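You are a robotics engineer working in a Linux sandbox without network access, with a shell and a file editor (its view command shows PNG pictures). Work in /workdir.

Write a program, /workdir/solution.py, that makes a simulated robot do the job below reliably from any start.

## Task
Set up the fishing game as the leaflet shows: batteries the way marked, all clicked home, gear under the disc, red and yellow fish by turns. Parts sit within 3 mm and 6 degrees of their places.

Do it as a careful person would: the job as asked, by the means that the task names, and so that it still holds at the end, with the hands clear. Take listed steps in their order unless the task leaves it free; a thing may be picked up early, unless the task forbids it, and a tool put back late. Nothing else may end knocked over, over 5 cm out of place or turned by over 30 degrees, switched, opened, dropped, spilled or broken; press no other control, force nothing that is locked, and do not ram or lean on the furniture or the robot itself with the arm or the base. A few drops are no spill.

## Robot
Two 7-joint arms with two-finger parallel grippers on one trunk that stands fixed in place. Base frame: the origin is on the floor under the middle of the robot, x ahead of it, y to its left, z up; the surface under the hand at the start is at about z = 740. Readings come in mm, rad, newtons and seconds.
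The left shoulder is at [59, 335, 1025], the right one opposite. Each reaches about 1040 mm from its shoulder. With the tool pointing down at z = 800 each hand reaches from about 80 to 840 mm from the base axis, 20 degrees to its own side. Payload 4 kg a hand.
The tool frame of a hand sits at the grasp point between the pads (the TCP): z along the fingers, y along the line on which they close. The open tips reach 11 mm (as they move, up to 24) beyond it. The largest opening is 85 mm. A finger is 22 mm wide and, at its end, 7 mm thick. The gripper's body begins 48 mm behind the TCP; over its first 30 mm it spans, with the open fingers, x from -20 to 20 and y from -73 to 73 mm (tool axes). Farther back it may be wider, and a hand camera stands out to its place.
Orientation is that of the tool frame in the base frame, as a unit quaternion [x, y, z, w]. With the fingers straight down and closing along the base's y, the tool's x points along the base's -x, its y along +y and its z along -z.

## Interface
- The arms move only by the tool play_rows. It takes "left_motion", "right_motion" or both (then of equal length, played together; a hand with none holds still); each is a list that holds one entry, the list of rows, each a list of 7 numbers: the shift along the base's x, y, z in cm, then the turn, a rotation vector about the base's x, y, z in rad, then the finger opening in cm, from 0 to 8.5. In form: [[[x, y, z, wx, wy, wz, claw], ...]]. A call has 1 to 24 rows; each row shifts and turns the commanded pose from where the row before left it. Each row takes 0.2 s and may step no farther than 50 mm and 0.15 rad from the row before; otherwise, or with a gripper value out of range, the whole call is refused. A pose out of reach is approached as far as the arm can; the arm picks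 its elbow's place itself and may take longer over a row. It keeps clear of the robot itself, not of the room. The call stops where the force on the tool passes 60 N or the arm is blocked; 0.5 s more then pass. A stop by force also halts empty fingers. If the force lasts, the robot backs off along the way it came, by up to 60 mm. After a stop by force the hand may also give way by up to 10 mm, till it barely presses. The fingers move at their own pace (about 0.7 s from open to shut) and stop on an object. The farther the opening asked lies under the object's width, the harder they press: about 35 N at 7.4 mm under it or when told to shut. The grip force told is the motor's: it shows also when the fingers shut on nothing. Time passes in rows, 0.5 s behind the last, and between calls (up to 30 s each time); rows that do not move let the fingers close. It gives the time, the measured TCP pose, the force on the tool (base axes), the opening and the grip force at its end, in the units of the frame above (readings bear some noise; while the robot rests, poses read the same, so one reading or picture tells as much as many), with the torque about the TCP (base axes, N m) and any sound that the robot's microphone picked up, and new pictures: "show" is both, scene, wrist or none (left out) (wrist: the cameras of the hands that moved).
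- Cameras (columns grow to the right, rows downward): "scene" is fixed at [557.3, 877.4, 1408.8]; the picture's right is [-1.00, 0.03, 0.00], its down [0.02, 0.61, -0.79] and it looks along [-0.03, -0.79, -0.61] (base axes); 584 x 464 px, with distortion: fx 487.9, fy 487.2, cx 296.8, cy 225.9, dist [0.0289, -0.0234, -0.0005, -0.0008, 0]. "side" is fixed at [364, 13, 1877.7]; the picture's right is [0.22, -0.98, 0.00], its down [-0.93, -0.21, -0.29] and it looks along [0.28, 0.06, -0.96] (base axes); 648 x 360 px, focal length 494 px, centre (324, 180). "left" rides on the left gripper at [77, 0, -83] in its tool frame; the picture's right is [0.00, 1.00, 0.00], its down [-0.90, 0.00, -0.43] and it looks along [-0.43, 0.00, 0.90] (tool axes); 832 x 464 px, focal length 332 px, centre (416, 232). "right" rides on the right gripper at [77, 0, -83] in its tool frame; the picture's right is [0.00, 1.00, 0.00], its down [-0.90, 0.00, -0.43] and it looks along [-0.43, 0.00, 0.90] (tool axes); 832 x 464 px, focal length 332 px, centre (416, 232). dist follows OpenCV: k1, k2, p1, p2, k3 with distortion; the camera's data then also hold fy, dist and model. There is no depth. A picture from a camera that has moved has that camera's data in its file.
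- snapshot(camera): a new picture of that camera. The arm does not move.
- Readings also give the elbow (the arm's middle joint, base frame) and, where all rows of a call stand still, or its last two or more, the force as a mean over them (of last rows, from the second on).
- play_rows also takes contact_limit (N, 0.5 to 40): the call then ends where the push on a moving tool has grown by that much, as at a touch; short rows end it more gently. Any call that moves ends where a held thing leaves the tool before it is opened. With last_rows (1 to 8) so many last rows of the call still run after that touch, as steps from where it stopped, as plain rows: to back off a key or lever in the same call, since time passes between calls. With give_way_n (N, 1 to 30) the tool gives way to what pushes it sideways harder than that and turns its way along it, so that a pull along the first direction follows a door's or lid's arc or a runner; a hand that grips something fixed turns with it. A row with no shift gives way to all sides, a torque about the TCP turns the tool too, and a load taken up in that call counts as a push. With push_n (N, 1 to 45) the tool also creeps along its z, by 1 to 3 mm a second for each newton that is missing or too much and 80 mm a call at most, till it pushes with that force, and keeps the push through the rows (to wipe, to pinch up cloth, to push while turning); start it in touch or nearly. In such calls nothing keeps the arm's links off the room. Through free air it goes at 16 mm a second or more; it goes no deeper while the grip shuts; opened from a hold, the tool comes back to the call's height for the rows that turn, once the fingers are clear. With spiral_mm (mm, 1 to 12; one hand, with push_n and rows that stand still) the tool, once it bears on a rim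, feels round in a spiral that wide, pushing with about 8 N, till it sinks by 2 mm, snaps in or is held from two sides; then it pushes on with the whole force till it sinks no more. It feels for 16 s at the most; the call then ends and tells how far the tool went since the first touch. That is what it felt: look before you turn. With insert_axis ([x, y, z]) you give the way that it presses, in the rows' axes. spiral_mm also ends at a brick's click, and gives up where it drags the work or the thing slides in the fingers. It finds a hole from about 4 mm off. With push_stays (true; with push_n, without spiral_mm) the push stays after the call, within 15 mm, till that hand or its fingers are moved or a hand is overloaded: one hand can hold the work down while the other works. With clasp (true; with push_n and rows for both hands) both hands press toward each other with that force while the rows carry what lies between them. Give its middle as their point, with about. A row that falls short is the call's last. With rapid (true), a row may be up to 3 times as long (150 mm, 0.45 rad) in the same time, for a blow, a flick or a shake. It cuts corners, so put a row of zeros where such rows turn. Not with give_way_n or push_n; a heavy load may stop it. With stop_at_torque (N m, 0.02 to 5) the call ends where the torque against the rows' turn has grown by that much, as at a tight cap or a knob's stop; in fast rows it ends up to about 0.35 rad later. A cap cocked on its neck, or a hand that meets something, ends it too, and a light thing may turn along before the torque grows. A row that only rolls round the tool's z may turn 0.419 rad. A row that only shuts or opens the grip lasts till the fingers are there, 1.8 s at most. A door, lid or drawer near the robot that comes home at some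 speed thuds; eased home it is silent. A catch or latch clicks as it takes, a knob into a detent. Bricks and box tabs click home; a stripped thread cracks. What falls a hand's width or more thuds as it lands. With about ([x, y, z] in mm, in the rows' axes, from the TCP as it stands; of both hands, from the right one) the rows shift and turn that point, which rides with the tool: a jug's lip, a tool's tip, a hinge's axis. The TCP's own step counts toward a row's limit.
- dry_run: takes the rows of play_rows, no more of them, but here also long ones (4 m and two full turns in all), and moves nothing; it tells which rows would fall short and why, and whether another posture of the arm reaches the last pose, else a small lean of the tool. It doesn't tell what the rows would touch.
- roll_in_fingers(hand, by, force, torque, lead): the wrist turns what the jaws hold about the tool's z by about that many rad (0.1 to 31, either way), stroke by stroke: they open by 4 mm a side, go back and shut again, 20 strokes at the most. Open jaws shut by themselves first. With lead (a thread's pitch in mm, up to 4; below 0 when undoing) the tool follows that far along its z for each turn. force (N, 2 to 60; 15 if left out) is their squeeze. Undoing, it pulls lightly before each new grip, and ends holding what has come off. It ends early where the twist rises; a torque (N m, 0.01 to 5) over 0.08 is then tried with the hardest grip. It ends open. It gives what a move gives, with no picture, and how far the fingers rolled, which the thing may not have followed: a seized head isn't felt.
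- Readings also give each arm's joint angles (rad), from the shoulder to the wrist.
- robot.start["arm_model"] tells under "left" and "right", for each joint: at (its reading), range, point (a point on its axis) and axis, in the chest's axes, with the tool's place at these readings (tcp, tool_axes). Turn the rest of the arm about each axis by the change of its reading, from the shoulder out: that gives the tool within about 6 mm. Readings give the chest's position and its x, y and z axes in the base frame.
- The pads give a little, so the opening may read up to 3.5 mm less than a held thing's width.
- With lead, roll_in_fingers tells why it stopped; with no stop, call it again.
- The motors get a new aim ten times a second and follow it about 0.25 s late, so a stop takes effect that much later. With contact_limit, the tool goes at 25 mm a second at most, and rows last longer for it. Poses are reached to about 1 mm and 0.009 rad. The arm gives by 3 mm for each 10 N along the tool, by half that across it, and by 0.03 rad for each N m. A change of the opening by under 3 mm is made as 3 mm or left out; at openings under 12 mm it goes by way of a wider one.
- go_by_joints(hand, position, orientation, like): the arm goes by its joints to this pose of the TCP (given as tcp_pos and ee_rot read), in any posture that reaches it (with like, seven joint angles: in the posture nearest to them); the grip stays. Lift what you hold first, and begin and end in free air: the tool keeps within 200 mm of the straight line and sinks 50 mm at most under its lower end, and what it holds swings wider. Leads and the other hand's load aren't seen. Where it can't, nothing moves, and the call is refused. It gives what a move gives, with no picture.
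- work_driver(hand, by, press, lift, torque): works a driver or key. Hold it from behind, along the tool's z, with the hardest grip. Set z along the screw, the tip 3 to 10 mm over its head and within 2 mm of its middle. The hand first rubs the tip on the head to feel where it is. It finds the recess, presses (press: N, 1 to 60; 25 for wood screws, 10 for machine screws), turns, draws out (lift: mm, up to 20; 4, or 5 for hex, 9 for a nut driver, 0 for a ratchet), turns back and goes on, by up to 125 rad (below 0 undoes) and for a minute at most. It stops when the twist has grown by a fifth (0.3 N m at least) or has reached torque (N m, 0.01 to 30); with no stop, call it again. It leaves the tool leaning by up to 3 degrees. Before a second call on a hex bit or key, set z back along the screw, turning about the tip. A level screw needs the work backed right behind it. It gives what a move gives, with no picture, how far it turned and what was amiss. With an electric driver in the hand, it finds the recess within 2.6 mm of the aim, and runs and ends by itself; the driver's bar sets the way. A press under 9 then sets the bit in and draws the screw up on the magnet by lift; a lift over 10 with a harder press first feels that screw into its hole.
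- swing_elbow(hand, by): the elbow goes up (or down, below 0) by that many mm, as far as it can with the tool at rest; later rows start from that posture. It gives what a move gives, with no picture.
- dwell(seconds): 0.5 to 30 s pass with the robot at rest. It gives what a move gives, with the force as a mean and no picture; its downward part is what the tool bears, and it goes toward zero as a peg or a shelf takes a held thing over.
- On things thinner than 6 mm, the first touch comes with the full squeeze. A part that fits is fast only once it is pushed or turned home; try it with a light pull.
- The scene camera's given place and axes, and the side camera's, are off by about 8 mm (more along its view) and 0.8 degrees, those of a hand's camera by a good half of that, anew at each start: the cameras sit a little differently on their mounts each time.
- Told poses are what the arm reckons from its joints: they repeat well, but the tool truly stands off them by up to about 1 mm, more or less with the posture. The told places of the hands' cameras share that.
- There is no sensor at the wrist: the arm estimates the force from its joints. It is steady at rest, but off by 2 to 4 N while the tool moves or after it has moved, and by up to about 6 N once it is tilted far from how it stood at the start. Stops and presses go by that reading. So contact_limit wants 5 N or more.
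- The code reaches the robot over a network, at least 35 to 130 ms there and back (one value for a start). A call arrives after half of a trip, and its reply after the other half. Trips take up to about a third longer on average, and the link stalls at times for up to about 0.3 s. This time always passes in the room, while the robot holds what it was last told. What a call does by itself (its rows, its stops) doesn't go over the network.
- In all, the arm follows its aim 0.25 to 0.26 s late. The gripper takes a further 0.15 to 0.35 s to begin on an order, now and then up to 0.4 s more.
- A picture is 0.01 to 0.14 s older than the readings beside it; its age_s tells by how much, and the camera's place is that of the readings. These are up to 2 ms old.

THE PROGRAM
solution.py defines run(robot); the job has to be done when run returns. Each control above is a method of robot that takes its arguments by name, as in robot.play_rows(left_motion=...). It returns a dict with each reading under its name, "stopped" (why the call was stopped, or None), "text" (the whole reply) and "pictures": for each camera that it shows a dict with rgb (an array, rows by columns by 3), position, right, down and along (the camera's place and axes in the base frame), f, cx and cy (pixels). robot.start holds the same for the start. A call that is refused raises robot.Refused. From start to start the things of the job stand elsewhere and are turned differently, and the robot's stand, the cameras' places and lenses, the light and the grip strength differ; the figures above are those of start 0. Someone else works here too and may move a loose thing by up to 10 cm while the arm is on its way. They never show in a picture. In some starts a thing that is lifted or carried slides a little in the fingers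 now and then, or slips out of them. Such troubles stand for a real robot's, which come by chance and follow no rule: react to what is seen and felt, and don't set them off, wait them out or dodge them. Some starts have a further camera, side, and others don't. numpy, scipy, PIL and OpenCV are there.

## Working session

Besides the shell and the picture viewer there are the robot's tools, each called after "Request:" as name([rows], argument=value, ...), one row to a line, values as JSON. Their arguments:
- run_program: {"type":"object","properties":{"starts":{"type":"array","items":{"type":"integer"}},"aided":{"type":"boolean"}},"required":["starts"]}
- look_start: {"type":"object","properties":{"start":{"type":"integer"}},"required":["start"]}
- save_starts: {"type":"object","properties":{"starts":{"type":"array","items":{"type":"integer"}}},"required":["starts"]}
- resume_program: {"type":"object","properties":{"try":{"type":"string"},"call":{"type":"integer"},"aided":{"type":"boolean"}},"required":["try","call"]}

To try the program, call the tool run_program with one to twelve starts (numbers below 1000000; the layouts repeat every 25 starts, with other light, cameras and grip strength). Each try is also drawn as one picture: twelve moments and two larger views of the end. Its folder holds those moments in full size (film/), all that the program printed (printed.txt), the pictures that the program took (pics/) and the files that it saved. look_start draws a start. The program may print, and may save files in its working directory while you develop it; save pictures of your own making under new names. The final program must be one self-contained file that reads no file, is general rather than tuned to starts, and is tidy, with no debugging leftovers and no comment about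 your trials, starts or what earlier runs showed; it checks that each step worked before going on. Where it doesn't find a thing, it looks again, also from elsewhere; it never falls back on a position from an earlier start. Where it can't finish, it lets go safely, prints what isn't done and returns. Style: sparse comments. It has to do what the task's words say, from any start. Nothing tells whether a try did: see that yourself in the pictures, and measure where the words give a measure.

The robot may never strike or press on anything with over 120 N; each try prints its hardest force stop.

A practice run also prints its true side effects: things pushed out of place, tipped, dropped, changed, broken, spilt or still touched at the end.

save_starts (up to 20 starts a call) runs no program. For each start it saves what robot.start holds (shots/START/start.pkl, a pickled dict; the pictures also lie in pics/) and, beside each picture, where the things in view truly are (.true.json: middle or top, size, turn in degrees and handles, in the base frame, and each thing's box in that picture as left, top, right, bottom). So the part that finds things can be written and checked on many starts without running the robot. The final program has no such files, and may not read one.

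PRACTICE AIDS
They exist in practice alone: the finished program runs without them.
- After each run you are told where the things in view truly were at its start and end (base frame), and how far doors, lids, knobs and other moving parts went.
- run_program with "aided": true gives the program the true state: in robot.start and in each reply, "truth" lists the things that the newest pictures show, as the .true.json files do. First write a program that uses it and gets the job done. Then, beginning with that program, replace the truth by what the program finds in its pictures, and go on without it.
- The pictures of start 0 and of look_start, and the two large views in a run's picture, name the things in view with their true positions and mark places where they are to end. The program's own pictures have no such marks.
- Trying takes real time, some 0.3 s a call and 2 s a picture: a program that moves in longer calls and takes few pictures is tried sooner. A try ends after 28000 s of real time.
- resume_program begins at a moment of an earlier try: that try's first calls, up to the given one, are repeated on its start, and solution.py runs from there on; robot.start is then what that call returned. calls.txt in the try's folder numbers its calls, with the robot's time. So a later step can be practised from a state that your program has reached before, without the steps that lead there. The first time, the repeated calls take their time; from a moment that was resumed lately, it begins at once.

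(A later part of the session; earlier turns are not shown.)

```bash
cd /workdir && cat src/40_arm.py src/30_vision.py
```

```text
# ---------------------------------------------------------------- arms

UPPER_ARM, FOREARM, HAND = 420.8, 314.3, 309.5
Posture = namedtuple("Posture", "stretch twist bend roll lean elbow")


class Trouble(Exception):
    """A step did not go as planned."""


class Missing(Exception):
    """The job cannot go on."""


class Arm:
    def __init__(self, robot, name):
        self.robot, self.name = robot, name
        self.side = 1 if name == "left" else -1
        start = robot.start
        self.shoulder = np.add(start["chest position"], [59, 335 * self.side, 0])
        self.clicked = False
        self.read(start)
        self.aim = self.pose
        self.opening = min(self.width, 85)
        self.camera = Camera()
        self.home = pointing_down((420, 510 * self.side, 980), 90 * self.side)

    def read(self, reply):
        def value(key):
            return np.array(reply[f"{self.name}_{key}"], float)
        self.pose = frame(value("tcp_pos"), Rotation.from_quat(value("ee_rot")).as_matrix())
        self.force, self.width = value("contact_force"), float(value("width"))
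        self.joints, self.elbow = np.degrees(value("joint angles")), value("elbow")
        self.clicked |= any(line.startswith("heard") and ("snap" in line or "click" in line)
                            for line in reply.get("text", "").split("\n"))
        self.reply = reply

    def order(self, control, **arguments):
        try:
            self.read(getattr(self.robot, control)(**arguments))
        except self.robot.Refused as refusal:
            self.aim = self.pose
            raise Trouble(f"the {self.name} arm refused a move") from refusal

    def picture(self):
        return self.camera, self.reply["pictures"][self.name]["rgb"], self.pose, self.width

    def posture(self, pose):
        """How the arm stands for a pose of the tool, with the elbow at its highest."""
        axis = pose[..., :3, 2]
        line = pose[..., :3, 3] - HAND * axis - self.shoulder
        stretch = norm(line)
        along = np.minimum((UPPER_ARM ** 2 - FOREARM ** 2 + stretch ** 2) / (2 * stretch), UPPER_ARM)[..., None]
        hinge = unit(np.cross(Z, line))
        upper = along * unit(line) + np.sqrt(UPPER_ARM ** 2 - along ** 2) * np.cross(unit(line), hinge)
        forearm = unit(line - upper)
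        bend = unit(np.cross(forearm, axis))
        return Posture(stretch, angle_about(hinge, bend, forearm), angle_between(forearm, axis),
                       angle_about(bend, -pose[..., :3, 1], axis), 90 - angle_between(upper, line * (1, 1, 0)),
                       self.shoulder + upper)

    def strain(self, pose, limit=1):
        """0 for an easy pose, more near the joints' ends, infinite beyond them or where the shoulder flips over."""
        stretch, twist, bend, roll, lean, _ = self.posture(pose)
        near = np.array([(stretch - 685) / 40, (300 - stretch) / 45, (abs(twist) - 45) / 35,
                         (bend - 95) / 17, (32 - bend) / 20, (abs(roll) - 140) / 25])
        return np.where((near.max(0) > limit) | (lean < 11 / limit ** 2), np.inf, (np.maximum(near, 0) ** 2).sum(0))

    def eased(self, pose):
        """The pose, leaning just enough for the wrist to be neither too far nor too near."""
        axis = unit(np.cross(pose[:3, 3] - self.shoulder, Z))
        for _ in range(40):
            posture = self.posture(pose)
            way = 1 if posture.stretch > 726 or posture.bend > 113 else -1 if posture.lean < 10 else 0
            if not way:
                break
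            pose = turned_about(pose, way * axis, pose[:3, 3])
        return pose

    def split(self, pose):
        """The tool's lean, the wrist's bearing from the shoulder and the tool's yaw against it."""
        lean = swing(-Z, pose[:3, 2])
        bearing = heading(pose[:3, 3] - HAND * pose[:3, 2] - self.shoulder)
        return lean, bearing, wrap(heading(turn(-lean) @ pose[:3, 0]) - bearing)

    def path(self, goals, step=40):
        """Poses, one a row, through the goals; the wrist turns the way that its last joint allows."""
        poses, start = [], self.aim
        lean, bearing, yaw = self.split(start)
        joint = -self.side * (self.joints[6] + self.joints[4] * np.cos(np.radians(self.joints[5])))
        yaw = bearing + joint + wrap(yaw - joint)
        for goal in goals:
            new_lean, bearing, new_yaw = self.split(goal)
            if turn_between(goal, start) < 10 and norm(goal[:2, 3] - start[:2, 3]) < 30:
                new_yaw = yaw + wrap(bearing + new_yaw - yaw)
            else:
                roll = -self.posture(goal).roll
                new_yaw = bearing + roll + wrap(new_yaw - roll)
            shift = goal[:3, 3] - start[:3, 3]
            rows = int(max(norm(shift) / step, np.hypot(new_yaw - yaw, norm(new_lean - lean)) / 7.5)) + 1
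            for part in np.arange(1, rows + 1) / rows:
                upright = pointing_down(start[:3, 3] + part * shift, yaw + part * (new_yaw - yaw) + 180)
                poses.append(turned_about(upright, lean + part * (new_lean - lean), upright[:3, 3]))
            start, lean, yaw = goal, new_lean, new_yaw
        return poses

    def play(self, poses, show="none", **options):
        """Plays the poses as rows and tells whether they all ran."""
        for done in range(0, len(poses), 24):
            rows = []
            for pose in poses[done:done + 24]:
                spin = np.radians(turn_of(pose[:3, :3] @ self.aim[:3, :3].T))
                row = [*(pose[:3, 3] - self.aim[:3, 3]) / 10, *spin, self.opening / 10]
                rows.append([round(float(value), 5) for value in row])
                self.aim = pose
            options[f"{self.name}_motion"] = [rows]
            self.order("play_rows", show=show if done + 24 >= len(poses) else "none", **options)
            if self.reply["stopped"] or "out of reach" in self.reply["text"]:
                self.aim = self.pose
                return False
        return True

    def move(self, *goals, step=40, rest=0, **options):
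        poses = self.path(goals, step)
        done = self.play(poses + poses[-1:] * rest, **options)
        if "out of reach" in self.reply["text"]:
            reached = np.argmin([norm((pose - self.pose)[:3, 3]) + turn_between(pose, self.pose) for pose in poses])
            self.play(self.path(poses[:reached][:-9:-1]), options.get("show", "none"))
        if done and norm(self.force) < 6:
            lag = self.pose[:3, 3] - self.aim[:3, 3]
            spin = turn_of(self.pose[:3, :3] @ self.aim[:3, :3].T)
            share = 1 if norm(lag) > 2 or norm(spin) > 1.2 else 0.3
            self.aim = frame(self.aim[:3, 3] + share * lag, turn(share * spin) @ self.aim[:3, :3])
        return done

    def set_fingers(self, opening, **options):
        self.opening = float(np.clip(opening, 0, 85))
        return self.play([self.aim] * 3, **options)

    def raise_elbow(self):
        if norm(self.elbow - self.posture(self.pose).elbow) > 110:
            self.order("swing_elbow", hand=self.name, by=200)

    @property
    def flipped(self):
        return max(abs(self.joints[[0, 2, 4]])) > 115 or self.joints[5] < 0

    def unwind(self, pose):
        """Goes by the joints to a pose, with shoulder and wrist the usual way round."""
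        posture = self.posture(pose)
        joints = [-self.side * self.split(pose)[1], posture.lean, 0, 90, 0, posture.bend, self.side * posture.roll]
        self.order("go_by_joints", hand=self.name, position=pose[:3, 3].tolist(), like=np.radians(joints).tolist(),
                   orientation=Rotation.from_matrix(pose[:3, :3]).as_quat().tolist())
        self.aim = self.pose


# ---------------------------------------------------------------- pictures

FOCAL, CENTRE, SHAPE = 331.5, np.array([415.5, 231.5]), (464, 832)
TABLE_COLOUR = 0.55 * np.array([1.14, 1, 0.76], np.float32)


def sample(image, uv):
    spots = uv.reshape(len(uv), -1, 2).astype(np.float32)
    return cv2.remap(image, spots, None, cv2.INTER_LINEAR).reshape(uv.shape[:-1] + image.shape[2:])


def grown(mask, pixels):
    return cv2.dilate(np.uint8(mask > 0), np.ones((2 * pixels + 1,) * 2, np.uint8)) > 0


def fill(canvas, uv, value):
    hull = cv2.convexHull(np.round(16 * np.clip(uv, -9000, 9000)).astype(np.int32))
    cv2.fillConvexPoly(canvas, hull, int(value), shift=4)


def balanced(rgb):
    """Evens out the drift of the table's tint across a picture, and the picture's brightness."""
    shade = np.log(cv2.resize(rgb, None, fx=1 / 8, fy=1 / 8, interpolation=cv2.INTER_AREA) / TABLE_COLOUR)
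    tint = shade - shade[..., 1:2]
    table = (shade[..., 1] > -0.9) & (abs(tint @ (1, 0, 0.3)) < 0.05) & (abs(tint[..., 2] + 0.02) < 0.11)
    mean = cv2.GaussianBlur(np.dstack([tint * table[..., None], table]), (0, 0), 7)
    level = shade[..., 1][table].sum() / (table.sum() + 300)
    return rgb * cv2.resize(np.exp(-mean[..., :3] / (mean[..., 3:] + 0.05) - float(level)), SHAPE[::-1])


class Camera:
    def __init__(self):
        self.mount = frame((76.9, 0, -83), turn(-25.49 * Y) @ turn(90 * Z))
        self.gain, self.calibrated = None, False


class View:
    """A hand camera's picture, balanced on the table's colour and sorted into tones."""

    def __init__(self, camera, rgb, tool, width):
        self.camera, self.tool, self.width, self.depth = camera, tool, width, {}
        self.clear = ~grown(self.paint([(points, ANY) for points in fingers(width) + [PALM]], tool), 2)
        rgb = rgb + np.float32(0.5)
        if camera.gain is None:
            uv = self.project(box(280, 800, -550, 450, TABLE, TABLE, 10))
            colours = sample(rgb, uv[sample(self.clear.astype(np.float32), uv) == 1])
            tints = np.log(colours / colours[:, 1:2])
            typical = colours[norm(tints - np.median(tints, 0)) < 0.12]
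            camera.gain = TABLE_COLOUR / typical.mean(0)
        self.rgb = balanced(rgb * camera.gain)
        hue, vivid, value = cv2.split(cv2.cvtColor(cv2.GaussianBlur(self.rgb, (0, 0), 0.7), cv2.COLOR_RGB2HSV))
        hue, bright = (hue + 90) % 360 - 90, value > 0.6

        def band(low, high, least):
            return (hue > low) & (hue <= high) & (vivid > least)
        rules = {RED: band(-3, 18, 0.55), PINK: band(-40, 0, 0.3) | band(0, 10, 0.3) & (vivid < 0.6),
                 YELLOW: band(38, 68, 0.63) | band(50, 68, 0.42) | (band(40, 68, 0.52) | band(45, 68, 0.4)) & bright,
                 GREEN: band(68, 150, 0.33), TEAL: band(150, 201, 0.2), BLUE: band(201, 245, 0.33),
                 BLACK: (value < 0.5) & (vivid < np.interp(value, (0.2, 0.3, 0.4), (0.42, 0.33, 0.24))),
                 PALE: (value > 0.25) & (vivid < 0.24), WOOD: band(18, 35, 0.39)}
        self.tones = sum(np.uint16(tone) * rule for tone, rule in rules.items())

    @property
    def pose(self):
        return self.tool @ self.camera.mount

    def project(self, points, pose=None):
        seen = apply(inverse(self.pose if pose is None else pose), points)
        return seen[..., :2] / np.maximum(seen[..., 2:], 5) * FOCAL + CENTRE

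    def rays(self, uv):
        rays = (np.asarray(uv) - CENTRE) / FOCAL @ self.pose[:3, :2].T + self.pose[:3, 2]
        return rays / norm(rays)[..., None]

    def ground(self, uv, z):
        """Where the rays of these pixels meet the height z."""
        rays = self.rays(uv)
        return self.pose[:3, 3] + rays * (z - self.pose[2, 3]) / np.minimum(rays[..., 2:], -0.01)

    def paint(self, pieces, pose, corner=(0, 0), scale=1, shape=SHAPE):
        canvas = np.zeros(shape, np.uint16)
        from_below = (self.pose[:3, 3] - pose[:3, 3]) @ pose[:3, 2] < 0
        for points, tone in pieces[::-1 if from_below else 1]:
            fill(canvas, (self.project(apply(pose, points)) - corner) * scale, tone)
        return canvas

    def depths(self, points):
        """A coarse depth picture of the points."""
        depth = np.full(np.floor_divide(SHAPE, 4), 9999, np.float32)
        cells = (self.project(points) // 4).astype(int)[:, ::-1]
        inside = ((cells >= 0) & (cells < depth.shape)).all(1)
        np.minimum.at(depth, tuple(cells[inside].T), norm(points[inside] - self.pose[:3, 3]).astype(np.float32))
        return cv2.erode(depth, np.ones((3, 3), np.uint8))

    def grain(self):
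        """The direction of the picture's edges as a doubled angle, so that their brighter side does not count."""
        shade = np.log(cv2.GaussianBlur(self.rgb, (0, 0), 0.8) + 0.06)
        squares = (cv2.Sobel(shade, -1, 1, 0) + 1j * cv2.Sobel(shade, -1, 0, 1)) ** 2
        grain = self.clear * squares.sum(2) / (abs(squares).sum(2) + 0.5)
        return np.dstack([grain.real, grain.imag])

    def outline(self, pieces, pose, clear):
        """Points of the pieces that lie on a visible edge, with their pixels, normals and tones."""
        found = []
        for points, tone in pieces:
            if tone == ANY:
                continue
            uv = self.project(apply(pose, points))
            order = cv2.convexHull(uv.astype(np.float32), returnPoints=False)[:, 0]
            order = np.r_[order, order[0]]
            sides = np.diff(uv[order], axis=0)
            lengths = np.r_[0, np.cumsum(norm(sides))]
            along = np.arange(1, lengths[-1], np.clip(lengths[-1] / 150, 1.5, 20))
            side = sides[np.searchsorted(lengths, along) - 1]
            spots = np.column_stack([np.interp(along, lengths, values) for values in points[order].T])
            found.append(np.c_[spots, side[:, ::-1] * (1, -1) / norm(side)[:, None], np.full(len(side), tone)])
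        points, normals, tones = np.split(np.vstack(found), [3, 5], axis=1)
        uv = self.project(apply(pose, points))
        across = np.round(uv[:, None] + normals[:, None] * np.array([-1.5, 2, 4])[:, None])
        same = sample(self.paint(pieces, pose), across) == tones
        keep = (same == (True, False, False)).all(1) & sample(clear.astype(np.uint8), across).all(1)
        return points[keep], uv[keep], normals[keep], tones[keep].astype(int)

    def edges(self, pieces, pose, clear, reach):
        """The outline's points that have an edge within reach, those edges, and their share."""
        points, uv, normals, tones = self.outline(pieces, pose, clear)
        if not len(points):
            return points, uv, normals, 0

        def across(steps):
            return uv[:, None] + normals[:, None] * steps[:, None]
        steps = np.arange(-reach - 3, reach + 3.1, 0.5)
        shades = np.log(sample(self.rgb, across(steps)) + 0.06)
        own = np.where(tones == HOLE, -4 * shades.mean(2), sample(self.tones, np.round(across(steps))) & tones > 0)
        drop = cv2.filter2D(own, -1, -np.sign(np.arange(-6.0, 7))[None] / 6)
        drop /= np.maximum(drop.max(1, keepdims=True), 1)
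        sharp = norm(cv2.filter2D(shades, -1, np.array([[-1, -2, -2, 0, 2, 2, 1]]) / 5))
        hidden = cv2.dilate(1 - sample(clear.astype(np.uint8), np.round(across(steps))), np.ones((1, 9), np.uint8))
        peaks = (sharp == cv2.dilate(sharp, np.ones((1, 7), np.uint8))) & (hidden == 0)
        scores = (peaks * np.minimum(sharp / 0.15, 1) * (0.4 + 0.6 * drop))[:, 6:-6]
        rows, shifts = np.arange(len(uv)), np.mgrid[-reach:reach + 1, -reach:reach + 1].reshape(2, -1)
        moves = normals @ shifts[:, norm(shifts.T) <= reach]
        support = cv2.GaussianBlur(scores, (9, 1), 1.6)[rows[:, None], np.round(2 * (moves + reach)).astype(int)]
        agreed = moves[:, np.argmax(support.sum(0) * (1 - abs(moves).max(0) / (5 * reach))), None]
        best = np.argmax(scores ** 2 / (1 + ((steps[6:-6] - agreed) / (0.2 * reach + 0.5)) ** 2), 1)
        found = scores[rows, best] > 0.25
        before, at, after = (sharp[rows, best + k] for k in (5, 6, 7))
        uv = uv + normals * (steps[6 + best] + (after - before) / (8 * at - 4 * (after + before) + 1e-6))[:, None]
        return points[found], uv[found], normals[found], np.clip(2 * scores[rows, best] - 0.5, 0, 1).mean()


def fit(sights, poses_for, spread, reaches, start=0):
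    """The changes, each within about its spread, that lay outlines on the pictures' edges.

    Sights are (view, pieces, clear pixels, weight); poses_for(changes) gives a pose for each.
    """
    spread = np.asarray(spread, float)
    change = np.zeros(len(spread)) + start
    for reach in reaches:
        edges = [view.edges(pieces, pose, clear, reach)
                 for (view, pieces, clear, _), pose in zip(sights, poses_for(change))]
        trust = np.concatenate([np.full(len(found[0]), 75 * sight[3] / max(len(found[0]), 30))
                                for sight, found in zip(sights, edges)])

        def gaps(trial):
            return np.concatenate([((sight[0].project(apply(pose, points)) - uv) * normals).sum(1)
                                   for sight, pose, (points, uv, normals, _) in zip(sights, poses_for(trial), edges)])
        gap = gaps(change)
        slopes = np.column_stack([(gaps(change + step) - gap) / 0.01 for step in 0.01 * np.eye(len(spread))])
        step = np.zeros(len(spread))
        for softness in (2, 3, 5, 5):
            weighted = slopes.T * trust / (1 + ((gap + slopes @ step) * softness / reach) ** 2)
            step = -np.linalg.solve(weighted @ slopes + np.diag(spread ** -2), weighted @ gap + change / spread ** 2)
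        change += step
    return change


def slid(kind, hold, before, now):
    """The pose in the hand of a part that had the pose hold in an earlier picture."""
    pose, old, new = before.tool @ hold, before.grain(), now.grain()
    rows, columns = np.nonzero(grown(before.paint(kind.pieces, pose), 2) & (norm(old) > 0.3))
    ranges = before.depths(apply(pose, kind.skin))[rows // 4, columns // 4]
    keep = np.flatnonzero(ranges < 9999)[::len(rows) // 800 + 1]
    if len(keep) < 30:
        return hold
    points = before.pose[:3, 3] + before.rays(np.c_[columns, rows][keep]) * ranges[keep, None]
    points, old = apply(inverse(pose), points), old[rows[keep], columns[keep]]

    def scored(down, drop, tilt):
        moved = nudged(hold, np.r_[drop * down, tilt * Y], (tip_reach(now.width) - 6) * Z)
        there = sample(new, now.project(apply(now.tool @ moved, points)))
        match = (old * there).sum() / np.sqrt((old ** 2).sum() * (there ** 2).sum() + 1)
        return match - 0.06 * bool(drop) - 0.11 * bool(tilt), moved
    downs = [unit(-view.tool[2, :3] * (1, 0, 1)) for view in (before, now)]
    return max((scored(down, drop, tilt) for down in downs
                for drop in spaced(-6, 15, 0.5) for tilt in spaced(-12, 12, 1)), key=first)[1]


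def likeness(view, kind, pose, tones, clear, slack=0.0):
    """How well the picture shows the kind within slack mm of the pose: the match, the part in sight, the pose."""
    middle = apply(pose, kind.middle)
    uv = view.project(apply(pose, kind.hull))
    low, high = np.maximum(uv.min(0), -300), np.minimum(uv.max(0), np.add(SHAPE[::-1], 300))
    if (high - low < 4).any():
        return 0, 0, pose
    scale = min(1, (120 if kind.radius > 45 else 40) / np.sqrt(np.prod(high - low)))
    play = int(np.ceil(slack * scale * FOCAL / norm(middle - view.pose[:3, 3])))
    rim = 10 if kind.radius > 100 else 3
    corner, size = np.floor(low) - rim / scale, ((high - low) * scale).astype(int) + 2 * rim + 2
    model = view.paint(kind.pieces, pose, corner, scale, size[::-1])
    shrink = np.c_[scale * np.eye(2), play - scale * corner]
    tones, clear = (cv2.warpAffine(image.astype(np.uint16), shrink, size + 2 * play, flags=cv2.INTER_NEAREST)
                    for image in (tones, clear))

    def overlap(image, stencil):
        return cv2.matchTemplate((image * clear).astype(np.float32), stencil.astype(np.float32), cv2.TM_CCORR)
    own = {tone for _, tone in kind.pieces if tone < HOLE}
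    body = (model > 0) & (model < HOLE)
    in_sight = overlap(1, body)
    spill = overlap(tones & int(np.bitwise_or.reduce([*own])) > 0, grown(model, rim) & (model == 0))
    hits = sum(overlap(tones & tone > 0, model == tone) for tone in own)
    match = hits / (np.maximum(in_sight, 0.3 * body.sum()) + spill + 1)
    row, column = np.unravel_index(match.argmax(), match.shape)
    place = view.ground(view.project(middle) + (np.array([column, row]) - play) / scale, middle[2])
    return match[row, column], in_sight[row, column] / (body.sum() + 1), shifted(pose, place - middle)
```

```bash
cd /workdir && cat dev/ed.py dev/off.py dev/debug.py; ls runs | tail -30; df -h /workdir | tail -1
```

```text
def sub(f,*pairs):
    f=__import__('glob').glob(f'src/{f}*')[0];s=open(f).read()
    for p in pairs:
        if len(p)==3:
            a=s.index(p[0]);b=s.index(p[1],a) if p[1] else len(s);s=s[:a]+p[2]+s[b:]
        else:
            assert s.count(p[0])==1,(s.count(p[0]),p[0]);s=s.replace(*p)
    open(f,'w').write(s)
import sys,pickle,glob,time
sys.path.insert(0,'.')
for f in sorted(glob.glob('src/*.py')): exec(compile(open(f).read(),f,'exec'))
np.set_printoptions(precision=2,suppress=True,linewidth=200)
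PAL=np.array([[90,90,90],[40,90,150],[255,255,255],[0,0,0],[0,0,255],[200,100,255],[0,230,255],[0,200,0],[200,200,0],[255,60,0],[128,0,128],[160,160,160]],np.uint8)
def load(run):
    return pickle.load(open(f'runs/{run}/log.pkl','rb'))
def mk(l,cams):
    rgb=cv2.imdecode(l['png'],1);v=View(cams[l['arm']],rgb,l['tool'],l['w']);v.raw=rgb;v.l=l;return v
NAMES={'fishing game base':BASE,'drive gear':GEAR,'pond disc':DISC,'red toy fish':RED_FISH,'yellow toy fish':YELLOW_FISH,'toy fishing rod':ROD,'round battery':BATTERY,'battery cover':COVER,'hub cap':CAP,'parts holder':HOLDER}
def true_pose(t):
    k=NAMES[t['name']];P=flat(*t['centre'][:2],t['foot_top_z'][0],t['yaw'])
    if k is BASE: P=P@flat(-42,0,0)
    if k is ROD: P=P@flat(0,2.5,0)
    if k is BATTERY: P=flat(*t['centre'],t['yaw'])@frame((-1,0,0),ON_SIDE)
    return k,P
def overlay(v,items,sc=2,crop=None,reach=3):
    im=cv2.resize(v.raw,None,fx=sc,fy=sc,interpolation=cv2.INTER_CUBIC)[...,::-1].copy()
    for pieces,pose,*c in items:
        clear=c[0] if c else v.clear
        for p,t in pieces:
            if t==ANY: cv2.polylines(im,[cv2.convexHull(np.round(np.clip((v.project(apply(pose,p))+.5)*sc-.5,-9000,9000)).astype(np.int32))],True,(255,0,255),1)
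        for uv,col in((v.outline(pieces,pose,clear)[1],(0,255,0)),(v.edges(pieces,pose,clear,reach)[1],(255,255,255))):
            for p in np.round((uv+.5)*sc-.5).astype(int):
                if 0<=p[0]<im.shape[1] and 0<=p[1]<im.shape[0]: im[p[1],p[0]]=col
    if crop is not None: im=cv2.getRectSubPix(im,(int(crop[2]*sc),int(crop[3]*sc)),(float(crop[0]*sc),float(crop[1]*sc)))
    return im
def sheet(ims,c=None,out='tmp/a.png'):
    h,w=max(i.shape[0] for i in ims),max(i.shape[1] for i in ims);c=c or max(1,min(len(ims),1750//w))
    ims=[cv2.copyMakeBorder(i,0,h-i.shape[0],0,w-i.shape[1],0) for i in ims]
    while len(ims)%c: ims.append(ims[0]*0)
    cv2.imwrite(out,np.vstack([np.hstack(ims[i:i+c]) for i in range(0,len(ims),c)]))
def cams_for(s):
    cams={}
    for n,(m,g) in pickle.load(open('tmp/cams.pkl','rb'))[s].items(): cams[n]=Camera();cams[n].mount=m
    return cams
def err(th,truth):
    c=[true_pose(t)[1] for t in truth if NAMES.get(t['name']) is th.kind]
    if not c: return None
    P=min(c,key=lambda P:norm(apply(P,th.kind.middle)-th.middle))
    return th.middle-apply(P,th.kind.middle),angle_between(P[:3,2],th.pose[:3,2]),wrap(angle_about(P[:3,0],th.pose[:3,0],P[:3,2]),th.kind.period)
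BYNAME={k.name:k for k in KINDS+[BASE,LEAFLET]}
def vw(L,i):
    l=L[i];m=next(x for x in L if x['arm']==l['arm'] and 'mount' in x);c=Camera();c.mount,c.gain=l.get('mount',m['mount']),m['gain']
    return mk(l,{l['arm']:c})
def tone_im(v):
    im=np.full(SHAPE+(3,),90,np.uint8)
    for b in range(9): im[v.tones>>b&1>0]=PAL[b+1]
    im[(v.tones&RED>0)&(v.tones&PINK>0)]=(255,0,255);im[~v.clear]//=2;return im
def scene_of(l):
    sc=Scene();base=dict(l['things'])['base'];sc.base.pose=base;sc.things.append(sc.base)
    for n,P in sorted(l['things'],key=lambda x:x[0]!='disc'):
        if n=='base': continue
        th=Thing(BYNAME[n],P);sc.things.append(th);q=apply(inverse(base),th.middle)
        if th.kind.grips and -80<q[0]<175 and abs(q[1])<85 and 20<q[2]<(95 if n in('rod','hub cap') else 60):
            th.attach(sc.of(DISC)[0] if 'fish' in n else sc.base);sc.seated.append(th)
    return sc


import pickle, time, traceback
_run = run
def run(robot):
    np.set_printoptions(precision=1, suppress=True, linewidth=250)
    LOG = []; out = open('out.txt', 'w'); S = dict(t=0, job=None, truth=None); CALLS = []
    NAMES = {'fishing game base': BASE, 'drive gear': GEAR, 'pond disc': DISC, 'red toy fish': RED_FISH, 'yellow toy fish': YELLOW_FISH, 'toy fishing rod': ROD, 'round battery': BATTERY, 'battery cover': COVER, 'hub cap': CAP, 'parts holder': HOLDER}
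    def P(*a): print(f"{S['t']:.0f}s p{len(LOG) - 1} c{len(CALLS)}", *a, file=out, flush=True)
    def pp(T): return f"{T[:3, 3]} yaw {wrap(heading(T[:3, 1]) - 90):.0f} tilt {angle_between(T[:3, 2], Z * np.sign(T[2, 2] + .3)):.0f}"
    def tr(th):
        c = [t for t in S['truth'] or [] if NAMES.get(t['name']) is th.kind]
        if not c: return ''
        t = min(c, key=lambda t: norm(t['centre'] - th.middle)); return f"TRUE d{th.middle - t['centre']} yaw {t['yaw']} tilt {t['tilt']}"
    def pack(r):
        d = {k: v for k, v in r.items() if k not in ('pictures', 'arm_model')}
        d['text'] = '\n'.join(l for l in r.get('text', '').split('\n') if 'heard' in l or 'reach' in l)
        d['pictures'] = {}
        for n in ('left', 'right'):
            if n in r.get('pictures', {}):
                d['pictures'][n] = len(LOG); S['truth'] = r.get('truth')
                LOG.append(dict(tag=f"{r['time_s']:.0f}s", arm=n, png=cv2.imencode('.png', r['pictures'][n]['rgb'])[1], tool=frame(r[n + '_tcp_pos'], Rotation.from_quat(r[n + '_ee_rot']).as_matrix()), w=r[n + '_width'], truth=r.get('truth')))
        return d
    class R:
        start = robot.start; Refused = robot.Refused
        def __getattr__(s, name):
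            def f(**k):
                job = S['job']; key = job and job.arm.name + '_motion'
                if name == 'play_rows' and job and job.scene.held and S.get('drop') is not None and 'contact_limit' not in k:
                    rows = k[key][0]; n = S['drop']; S['drop'] -= len(rows)
                    if n < len(rows):
                        S['drop'] = None
                        wide = min(job.arm.width / 10 + 2.2, 8.5)
                        rows = rows[:n] + [x[:6] + [wide] for x in (rows[n:n + 4] + [[0] * 7] * 6)[:6]]
                        if len(rows) > 24: robot.play_rows(**{key: [rows[:-24]]})
                        robot.play_rows(**{key: [rows[-24:]]}); P('INJECT', job.scene.held.kind.name)
                        r = robot.play_rows(**{key: [[[0] * 6 + [job.arm.opening / 10]] * 4]}); r['stopped'] = 'injected'; S['t'] = r['time_s']
                        CALLS.extend([(name, k, pack(r))] * (2 + (len(rows) > 24))); return r
                r = getattr(robot, name)(**k); S['t'] = r['time_s']; CALLS.append((name, k, pack(r)))
                if name != 'play_rows': P('   ' + name, np.degrees(r[k['hand'] + '_joint angles']).round())
                if CALLS[-1][2]['text'] and name != 'swing_elbow': P('   TEXT', CALLS[-1][2]['text'][:260])
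                if r['stopped'] and 'as was asked' not in r['stopped']: P('   STOP', r['stopped'][:200])
                return r
            return f
    START = pack(robot.start)
    def hook(cls, name, after):
        f = getattr(cls, name)
        def g(s, *a, **k):
            t = time.process_time()
            try: r = f(s, *a, **k)
            except Trouble as e:
                if not hasattr(e, 'told'): e.told = 1; P('TROUBLE in', name, e, pp(S['job'].arm.pose), 'w', S['job'].arm.width)
                raise
            after(s, r, time.process_time() - t, *a); return r
        setattr(cls, name, g)
    hook(Planner, 'choose', lambda s, r, t, *a: P('  plan', a[1].kind.name, f'{r.cost:.1f} ({t:.1f}s)', *([r.arm.name, 'w', r.width, pp(r.thing.pose @ inverse(r.hold)), '->', 'seat' if r.seat.carrier else 'TABLE', pp(r.goal @ inverse(r.hold)), '| thing', pp(r.thing.pose), tr(r.thing)] if r.arm else [pp(x.pose) for x in a[0]])))
    hook(Job, 'take', lambda s, r, t, *a: P(' took w', s.arm.width))
    hook(Job, 'see_held', lambda s, r, t, *a: P('   held', *(['SLID', apply(s.scene.held.place, s.scene.held.kind.middle) - apply(s.first_hold[0], s.scene.held.kind.middle), turn_of(s.scene.held.place[:3, :3] @ s.first_hold[0][:3, :3].T)[1].round()] if not np.allclose(s.first_hold[0], s.scene.held.place) else []), pp(s.scene.held.pose), tr(s.scene.held)))
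    hook(Job, 'line_up', lambda s, r, t, *a: P('  lined', f'{r.cost:.1f}', np.round(getattr(s.scene.base, 'match', 0), 2).tolist(), pp(s.scene.base.pose), tr(s.scene.base)))
    hook(Job, 'put', lambda s, r, t, *a: P(' put', a[0].thing.kind.name, f"short {getattr(s, 'short', 0):.1f}", tr(a[0].thing)))
    hook(Job, 'press', lambda s, r, t, *a: P(' press', r, f"short {getattr(s, 'short', 0):.1f}", tr(a[0].part)))
    hook(Job, 'in_place', lambda s, r, t, *a: P(' in_place', r, a[0].kind.name, s.off))
    hook(Job, 'calibrate_arm', lambda s, r, t, *a: P('calibrated', s.arm.name, s.arm.camera.mount[:3, 3]))
    hook(Planner, 'dragging', lambda s, r, t, *a: P('  DRAG', f'({t:.0f}s)', r[0].name, pp(r[1]), r[2]))
    hook(Scene, 'hunt', lambda s, r, t, *a: P('  HUNT', a[0].name, a[1].round(), f'({t:.0f}s)', *[f"{getattr(x, 'match', '')} askew {x.askew} {pp(x.pose)} {tr(x)}" for x in s.of(a[0]) if x not in a[3]]))
    for n in ('approach', 'fill', 'recover'): hook(Job, n, lambda *a: None)
    hook(Job, 'fit_part', lambda s, r, t, *a: P('DONE', a[0].kind.name, f'cpu {t:.0f}'))
    rng = np.random.default_rng(int(1000 * sum(robot.start['left_tcp_pos']) + robot.start['pictures']['left']['rgb'].sum()))
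    init, line_up = Job.__init__, Job.line_up
    def inited(s, r): init(s, r); S['job'] = s
    def lined(s, plan):
        if plan.seat.carrier and not hasattr(plan.seat, 'tried'):
            plan.seat.tried = 1
            if rng.random() < DROPS.get(plan.seat.kind.name, DROPS.get('*', 0)): S['drop'] = int(rng.uniform(0, len(s.arm.path([plan.goal @ inverse(plan.hold)], 29)) + 4))
        try: return line_up(s, plan)
        finally: S['drop'] = None
    Job.__init__, Job.line_up = inited, lined
    fit_part = Job.fit_part
    def fitted(s, seat):
        if hasattr(seat, 'gave_up'): raise Missing('gave up')
        try: fit_part(s, seat)
        except Missing as e:
            if not DROPS or seat.kind is DISC: raise
            seat.gave_up = 1; P('TROUBLE GAVE UP', e); s.stand_clear()
    Job.fit_part = fitted
    notice = Scene.notice
    def noticed(s, view):
        before = list(s.things); notice(s, view)
        m = [f"-{t.kind.name}{t.middle.round()}" for t in before if t not in s.things and t.view] + [f"+{t.kind.name}{t.middle.round()}t{angle_between(t.pose[:3, 2], Z):.0f}" for t in s.things if t not in before and t.view]
        if m: P('   scene', *m)
        for l in LOG:
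            if np.allclose(l['tool'], view.tool) and 'things' not in l: l['things'] = [(t.kind.name, t.pose) for t in s.things]; l['mount'] = view.camera.mount; l['gain'] = view.camera.gain
    Scene.notice = noticed
    try: _run(R())
    except Exception: P(traceback.format_exc()); print('CRASH', traceback.format_exc()[-300:])
    finally:
        P('END', __import__('resource').getrusage(0).ru_maxrss // 1000, 'MB'); pickle.dump(LOG, open('log.pkl', 'wb')); pickle.dump((START, CALLS), open('calls.pkl', 'wb'))
019_start328
019_start331
020_start328
020_start332
020_start335
020_start342
021_start328
021_start350
021_start361
021_start367
022_start400
022_start401
022_start403
022_start405
022_start406
022_start408
022_start410
022_start413
022_start420
022_start421
022_start422
022_start423
023_start400
023_start405
023_start415
023_start418
023_start419
023_start420
023_start422
023_start424
/dev/vda        252G  9.1G   73G  12% /
```

```bash
cd /workdir && cat src/50_plan.py
```

```text
# ---------------------------------------------------------------- planning

HOVER = 55
HANDY = np.array([520, 0, TABLE])
PITCHES = (0, 10, -10, 20, -20, 30, -30, 40, -40, 45, 50, 55, 60)


@dataclass(eq=False)
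class Seat:
    """Where a part goes. It enters from depth above; free is the cost of any other turn about its z."""
    kind: Kind
    carrier: Thing
    place: np.ndarray
    depth: float = 0
    free: float = 0
    clicks: bool = False
    release: float = 0
    proud: float = 0
    part: Thing = None
    home: bool = False

    @property
    def pose(self):
        return self.carrier.pose @ self.place if self.carrier else self.place

    @property
    def play(self):
        """By how much a part may stop short and yet not stand on a rim."""
        return {ROD: 16, RED_FISH: 6, YELLOW_FISH: 6}.get(self.kind, 3.5) if self.carrier else 8

    def goals(self, holds):
        """The costs of the ways to let go of a part, and their poses for each of its poses in the hand."""
        costs, spins = np.zeros(360 // self.kind.period), np.tile(range(0, 360, self.kind.period), (len(holds), 1))
        level = 90 - heading(holds[:, None, 1])
        if abs(self.place[2, 2]) < 0.5:
            if self.kind.round:
                costs, spins = np.zeros(2), level + heading(self.place[2]) + (0, 180)
        elif self.free < np.inf:
            costs, spins = np.r_[costs, [self.free] * 18], np.c_[spins, level + range(0, 360, 20)]
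        turns = turn(spins.reshape(-1, 1) * Z).reshape(*spins.shape, 3, 3)
        return costs, shifted(self.pose, self.release * Z) @ frame(axes=turns)


@dataclass
class Plan:
    cost: float = np.inf
    arm: Arm = None
    thing: Thing = None
    hold: np.ndarray = None
    width: float = 0
    seat: Seat = None
    goal: np.ndarray = None


def cheapest(plans):
    return min(plans, key=lambda plan: plan.cost, default=Plan())


def fits_hand(kind, hold, width):
    x, y, z = apply(hold, kind.skin[::3]).T
    squeezed = (abs(x) < 11.5) & (z < tip_reach(width) + 1 - np.maximum(abs(x) - 8, 0)) & (abs(y) > width / 2 + 1.5)
    return not (squeezed | (abs(x) < 26) & (z < -44) | (z < -72)).any()


@lru_cache(50)
def grasps(kind, *up):
    """For each grip of a part whose direction up is given: costs, the part's poses in the hand, and the width."""
    up, angles, found = unit(np.array(up)), np.arange(0, 360, 15), []
    if abs(up[2]) < 0.97:
        angles = heading(up) + np.r_[angles, -10, -5, 5, 10, 170, 175, 185, 190] + 90
    for point, directions, width, depth, cost in kind.grips:
        costs, holds = [], []
        for across in directions or [np.r_[polar(1, angle), 0] for angle in angles]:
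            roll, rise = abs(across @ up), unit(up - across * (across @ up))
            for pitch in PITCHES if roll < 0.55 else ():
                along = turn(across * pitch) @ -rise
                axes = np.column_stack([np.cross(across, along), across, along])
                tool = frame(point - axes @ (np.clip(-pitch / 6, -4, 4), 0, tip_reach(width) - depth), axes)
                lowest = ((apply(tool, fingers(width)[0]) - point) @ rise).min()
                hold = inverse(shifted(tool, -rise * (lowest + depth)))
                if fits_hand(kind, hold, width):
                    costs.append(cost + 5 * roll + abs(pitch) / 40 + (pitch / 40) ** 2)
                    holds.append(hold)
        if holds:
            found.append((np.array(costs), np.array(holds), width))
    return found


def top_of(kind, pose):
    skin = apply(pose, kind.skin)
    middle = skin[:, :2].mean(0)
    return np.r_[middle, skin[norm(skin[:, :2] - middle) < 8, 2].max()]


class Planner:
    def __init__(self, scene, arms):
        self.scene, self.arms = scene, arms
        self.failed, self.daring = [], 0

    def has_room(self, arm, tools):
        other, = set(self.arms) - {arm}
        wrist = tools[..., :2, 3] - HAND * tools[..., :2, 2]
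        return ((norm(other.home[:2, 3] - tools[..., :2, 3]) > 270) & (norm(other.home[:2, 3] - wrist) > 200)
                & ((wrist[..., 0] > 170) | (arm.side * wrist[..., 1] > 200)))

    def reaching(self, arm, tools, opening, limit):
        """What the poses cost the arm, the things on the table aside."""
        slack, hull = 4 * bool(self.scene.held or self.daring), hand_hull(opening)
        costs = np.where(self.has_room(arm, tools) & (tools[..., 2, 2] < -0.35), 0, np.inf)
        costs[costs == 0] = arm.strain(tools[costs == 0], limit)
        fair = tools[costs < np.inf]
        y, z = ((fair[:, 1:3, :3] @ hull.T).min(2) + fair[:, 1:3, 3]).T
        extra = np.where((z < TABLE - 1 - self.daring) | (y < np.minimum(-660, fair[:, 1, 3] - 80) - slack), np.inf, 0)
        for other, pose in self.failed:
            extra += 3 * (other is arm) * (norm(pose[:2, 3] - fair[:, :2, 3]) < 15) * (turn_between(pose, fair) < 25)
        costs[costs < np.inf] += extra
        return costs

    def crowding(self, arm, tool, opening, relief, load=np.zeros((0, 3))):
        """What it costs to come down between the things to a pose and to leave it upward."""
        tip_room, wrist_room = (0, 4) if self.scene.held or self.daring else (2, 8)
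        tips, wrist = apply(tool, np.vstack(fingers(opening))), apply(tool, WRIST)
        if (relief.overlap(tips, tip_room) > 1 - tip_room / 2 + self.daring
                or relief.overlap(wrist, wrist_room) > 4 - wrist_room):
            return np.inf
        cost = sum(price for points, margin, price in
                   ((tips, 5, 1), (tips, 10, 0.2), (wrist, 14, 1.5), (wrist, 20, 0.5), (wrist, 30, 0.2))
                   if relief.overlap(points, margin) > 0)
        rise = max(relief.overlap(np.vstack([tips, wrist, apply(tool, load)]), 20) + 10, HOVER)
        return cost + 0.5 * min(arm.strain(shifted(tool, rise * Z)), 4 if self.scene.held or self.daring else np.inf)

    def gape(self, width):
        return min(round(width + (7 if self.daring else 13)), 85)

    def picks(self, thing, limit):
        """Arm, costs, poses in the hand and width of the ways to have hold of the thing."""
        if thing is self.scene.held:
            yield thing.carrier, np.zeros(1), thing.place[None], thing.carrier.width
            return
        for (costs, holds, width), arm in product(grasps(thing.kind, *thing.pose[2, :3].round(3)), self.arms):
            tools = thing.pose @ inverse(holds)
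            way = norm(tools[:, :2, 3] - arm.pose[:2, 3]) + 2 * turn_between(tools, arm.pose)
            costs = costs + np.minimum(way / 100, 0.4) + way / 5000 + self.reaching(arm, tools, self.gape(width), limit)
            if costs.min() < np.inf:
                yield arm, costs[costs < np.inf], holds[costs < np.inf], width

    def placings(self, arm, thing, holds, width, seat, limit):
        """Costs and poses of the ways to let go at the seat, for each pose in the hand."""
        costs, goals = seat.goals(holds)
        tools = goals @ inverse(holds)[:, None]
        arrived = thing is self.scene.held and norm((seat.pose - thing.pose)[:2, 3]) < 30
        costs = costs + turn_between(goals, thing.pose) / (60 if arrived else 900)
        costs += (angle_between(tools[..., :3, 2], -Z) / 50) ** 4
        if seat.kind is DISC and seat.carrier:
            costs += 2 * np.maximum(-tools[..., :3, 0] @ seat.carrier.pose[:3, 0], 0)
        return costs + self.reaching(arm, tools, round(width + 4), limit), goals

    def transfer(self, thing, seats, relief):
        """The cheapest way to take the thing to one of the seats, which come with a cost."""
        held, best = thing is self.scene.held, Plan()
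        limit = 1 if held else 0.92 if thing in self.scene.things else 0.82
        for arm, costs, holds, width in self.picks(thing, limit):
            @lru_cache(None)
            def taking(hold):
                return 0 if held else self.crowding(arm, thing.pose @ inverse(holds[hold]), self.gape(width), relief,
                                                    apply(holds[hold], thing.kind.hull))
            for extra, seat in sorted(seats, key=first):
                if extra + costs.min() >= best.cost:
                    break
                bounds, goals = self.placings(arm, thing, holds, width, seat, limit)
                bounds += extra + costs[:, None]
                for hold, goal in zip(*np.unravel_index(np.argsort(bounds, None), bounds.shape)):
                    if bounds[hold, goal] >= best.cost:
                        break
                    if bounds[hold, goal] + taking(hold) < best.cost:
                        cost = bounds[hold, goal] + taking(hold) + self.crowding(
                            arm, goals[hold, goal] @ inverse(holds[hold]), round(width + 4), relief,
                            apply(holds[hold], thing.kind.hull))
                        best = cheapest([best, Plan(cost, arm, thing, holds[hold], width, seat, goals[hold, goal])])
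        return best

    def touching(self, top, yaw, relief, way=0 * X):
        """Arm and pose for shut fingers, best lengthwise along yaw, that touch a point and go some way."""
        options = list(product(range(0, 360, 15), PITCHES))
        tools = np.array([pointing_down(top, yaw + aside) @ frame(axes=turn(Y * pitch))
                          @ frame((8.2 * np.sign(pitch), 0, -tip_reach(0))) for aside, pitch in options])
        shifts, best = spaced(0 * X, way, 30) + Z, (np.inf, None, None)
        for arm in self.arms:
            costs = np.array([abs(pitch) / 20 + abs(wrap(aside, 180)) / 90 for aside, pitch in options])
            costs += 0.5 * (norm(arm.pose[:3, 3] - top) > 200) + turn_between(tools, arm.pose) / 100
            costs += sum(self.reaching(arm, shifted(tools, shift), 0, 0.92) for shift in shifts)
            for cost, tool in sorted(zip(costs, tools), key=first):
                for shift in shifts:
                    if cost < best[0]:
                        cost += self.crowding(arm, shifted(tool, shift), 0, relief)
                best = min(best, (cost, arm, tool), key=first)
        return best[1:]

    def dragging(self, thing):
        """Arm, pose and way for shut fingers that draw a part, by its top or from behind, to a better place."""
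        kind, axis, relief = thing.kind, thing.pose[:3, 2], self.scene.relief(thing)
        skin, ways = apply(thing.pose, kind.skin), []
        for angle in heading(axis if abs(axis[2]) < 0.5 else thing.pose[:, 0]) + np.arange(0, 360, 30):
            for length in range(12, 157, 12):
                way = np.r_[polar(length, angle), 0]
                if relief.sunk(skin + way) > relief.sunk(skin) or not on_table(thing.middle + 1.5 * way):
                    break
                if length in (24, 60, 108, 156):
                    there = shifted(thing.pose, way)
                    cost = self.transfer(Thing(kind, there), [(0, Seat(kind, None, there))], relief).cost
                    crowding = np.mean([relief.sunk(skin + way, room) for room in (14, 30)])
                    remote = norm(thing.middle + way - HANDY) / 50
                    ways.append((min(cost, 12) + 3 * crowding + remote + length / 100, way))
        for _, way in sorted(ways, key=first):
            roll = (way - axis * (axis @ way)) * (kind.round and kind is not ROD and abs(axis[2]) < 0.5)
            arm = None
            if norm(roll) < 25:
                top, rise = top_of(kind, thing.pose) - roll / 4, -1.5
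                arm, tool = self.touching(top, heading(way), relief, way)
            if not arm and norm(roll) > 0.8 * norm(way):
                behind, rise = unit(way) * (6 + np.ptp(skin[:, 2])), 6
                foot = np.r_[(skin.mean(0) - behind)[:2], skin[:, 2].min() + 1]
                way = way + behind / 2
                arm, tool = self.touching(foot, heading(way), relief, way)
            if arm:
                return arm, tool, way + rise * Z
        raise Trouble(f"no hand can get at the {kind.name}")

    def spots(self, thing, rest, relief):
        """A few seats on the bare table, with their costs, within easy reach and well away from other things."""
        places = box(380, 720, -400, 400, TABLE, TABLE, 15)
        room = int(thing.kind.radius) + 12
        costs = (np.where(relief.heights(places, room) > TABLE, np.inf, 0)
                 + (relief.heights(places, room + 24) > TABLE) + 2 * (relief.heights(places, 120) > TABLE + 90)
                 + norm(places - HANDY) / 300 + norm(places - thing.middle) / 1000)
        yaws = [0] if thing.kind.round and abs(rest[2, 2]) > 0.9 else range(0, 360, 45)
        seats = []
        while len(seats) < max(3 * len(yaws), 4) and costs.min() < np.inf:
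            place = places[costs.argmin()]
            seats += [(costs.min(), Seat(thing.kind, None, thing.kind.resting(turn(Z * yaw) @ rest, place, TABLE)))
                      for yaw in yaws]
            costs[norm(places - place) < 130] = np.inf
        return seats

    def choose(self, things, seat):
        """A plan that takes one of the things to the seat, or first to a better spot on the table."""
        reliefs = {thing: self.scene.relief(thing) for thing in things}
        best = cheapest(self.transfer(thing, [(0, seat)], reliefs[thing]) for thing in things)
        for thing, relief in reliefs.items():
            onward = [(0, seat)]
            for rank, rest in enumerate(thing.kind.rests):
                if best.cost > 6 + 8 * rank:
                    spots = [(cost + 3 + min(self.transfer(Thing(thing.kind, spot.pose), onward, relief).cost,
                                             25 + 10 * rank), spot) for cost, spot in self.spots(thing, rest, relief)]
                    spots.sort(key=first)
                    onward += spots[:3]
                    best = cheapest([best, self.transfer(thing, spots, relief)])
        return best

    def clearing(self, thing):
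        """A plan that takes a loose neighbour of the thing away from it."""
        near = [other for other in self.scene.things if other.kind.grips and not other.carrier
                and 0 < norm((other.middle - thing.middle)[:2]) < thing.kind.radius + other.kind.radius + 25]
        plans = []
        for other in near:
            relief = self.scene.relief(other)
            spots = self.spots(other, turn(other.kind.righting(other.pose[:3, :3])) @ other.pose[:3, :3], relief)
            spots = [(cost + norm(other.middle - thing.middle) / 10, spot) for cost, spot in spots
                     if norm(spot.pose[:3, 3] - thing.middle) > 170]
            plans.append(self.transfer(other, spots, relief))
        return cheapest(plans)

    def next_move(self, things, seat, most_daring):
        """A plan for one of the things or for a neighbour, with less room round the hand if need be."""
        for daring in range(most_daring + 1):
            self.daring = daring
            plan = self.choose(things, seat)
            plan = plan if plan.arm else self.clearing(things[0])
            if plan.arm:
                break
        return plan

    def routes(self, start, end, radius):
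        """Turning points for a carried part, best first: its way should be short, low and over the bare table."""
        relief, bends = self.scene.relief(), np.vstack([(start + end) / 2, box(380, 700, -480, 480, 0, 0, 40)])
        along, costs = np.linspace(0, 1, 25)[:, None, None], 0
        for tip in (start, end):
            points = (bends + along * (tip - bends)).reshape(-1, 3)
            heights = relief.heights(points, int(radius) + 35) - TABLE
            near = relief.heights(points, int(radius) + 65) > TABLE + 5
            costs += norm((tip - bends)[:, :2]) * (1 + heights / 40 + (heights > 5) + near).reshape(25, -1).mean(0)
        return bends[np.argsort(costs)]
```

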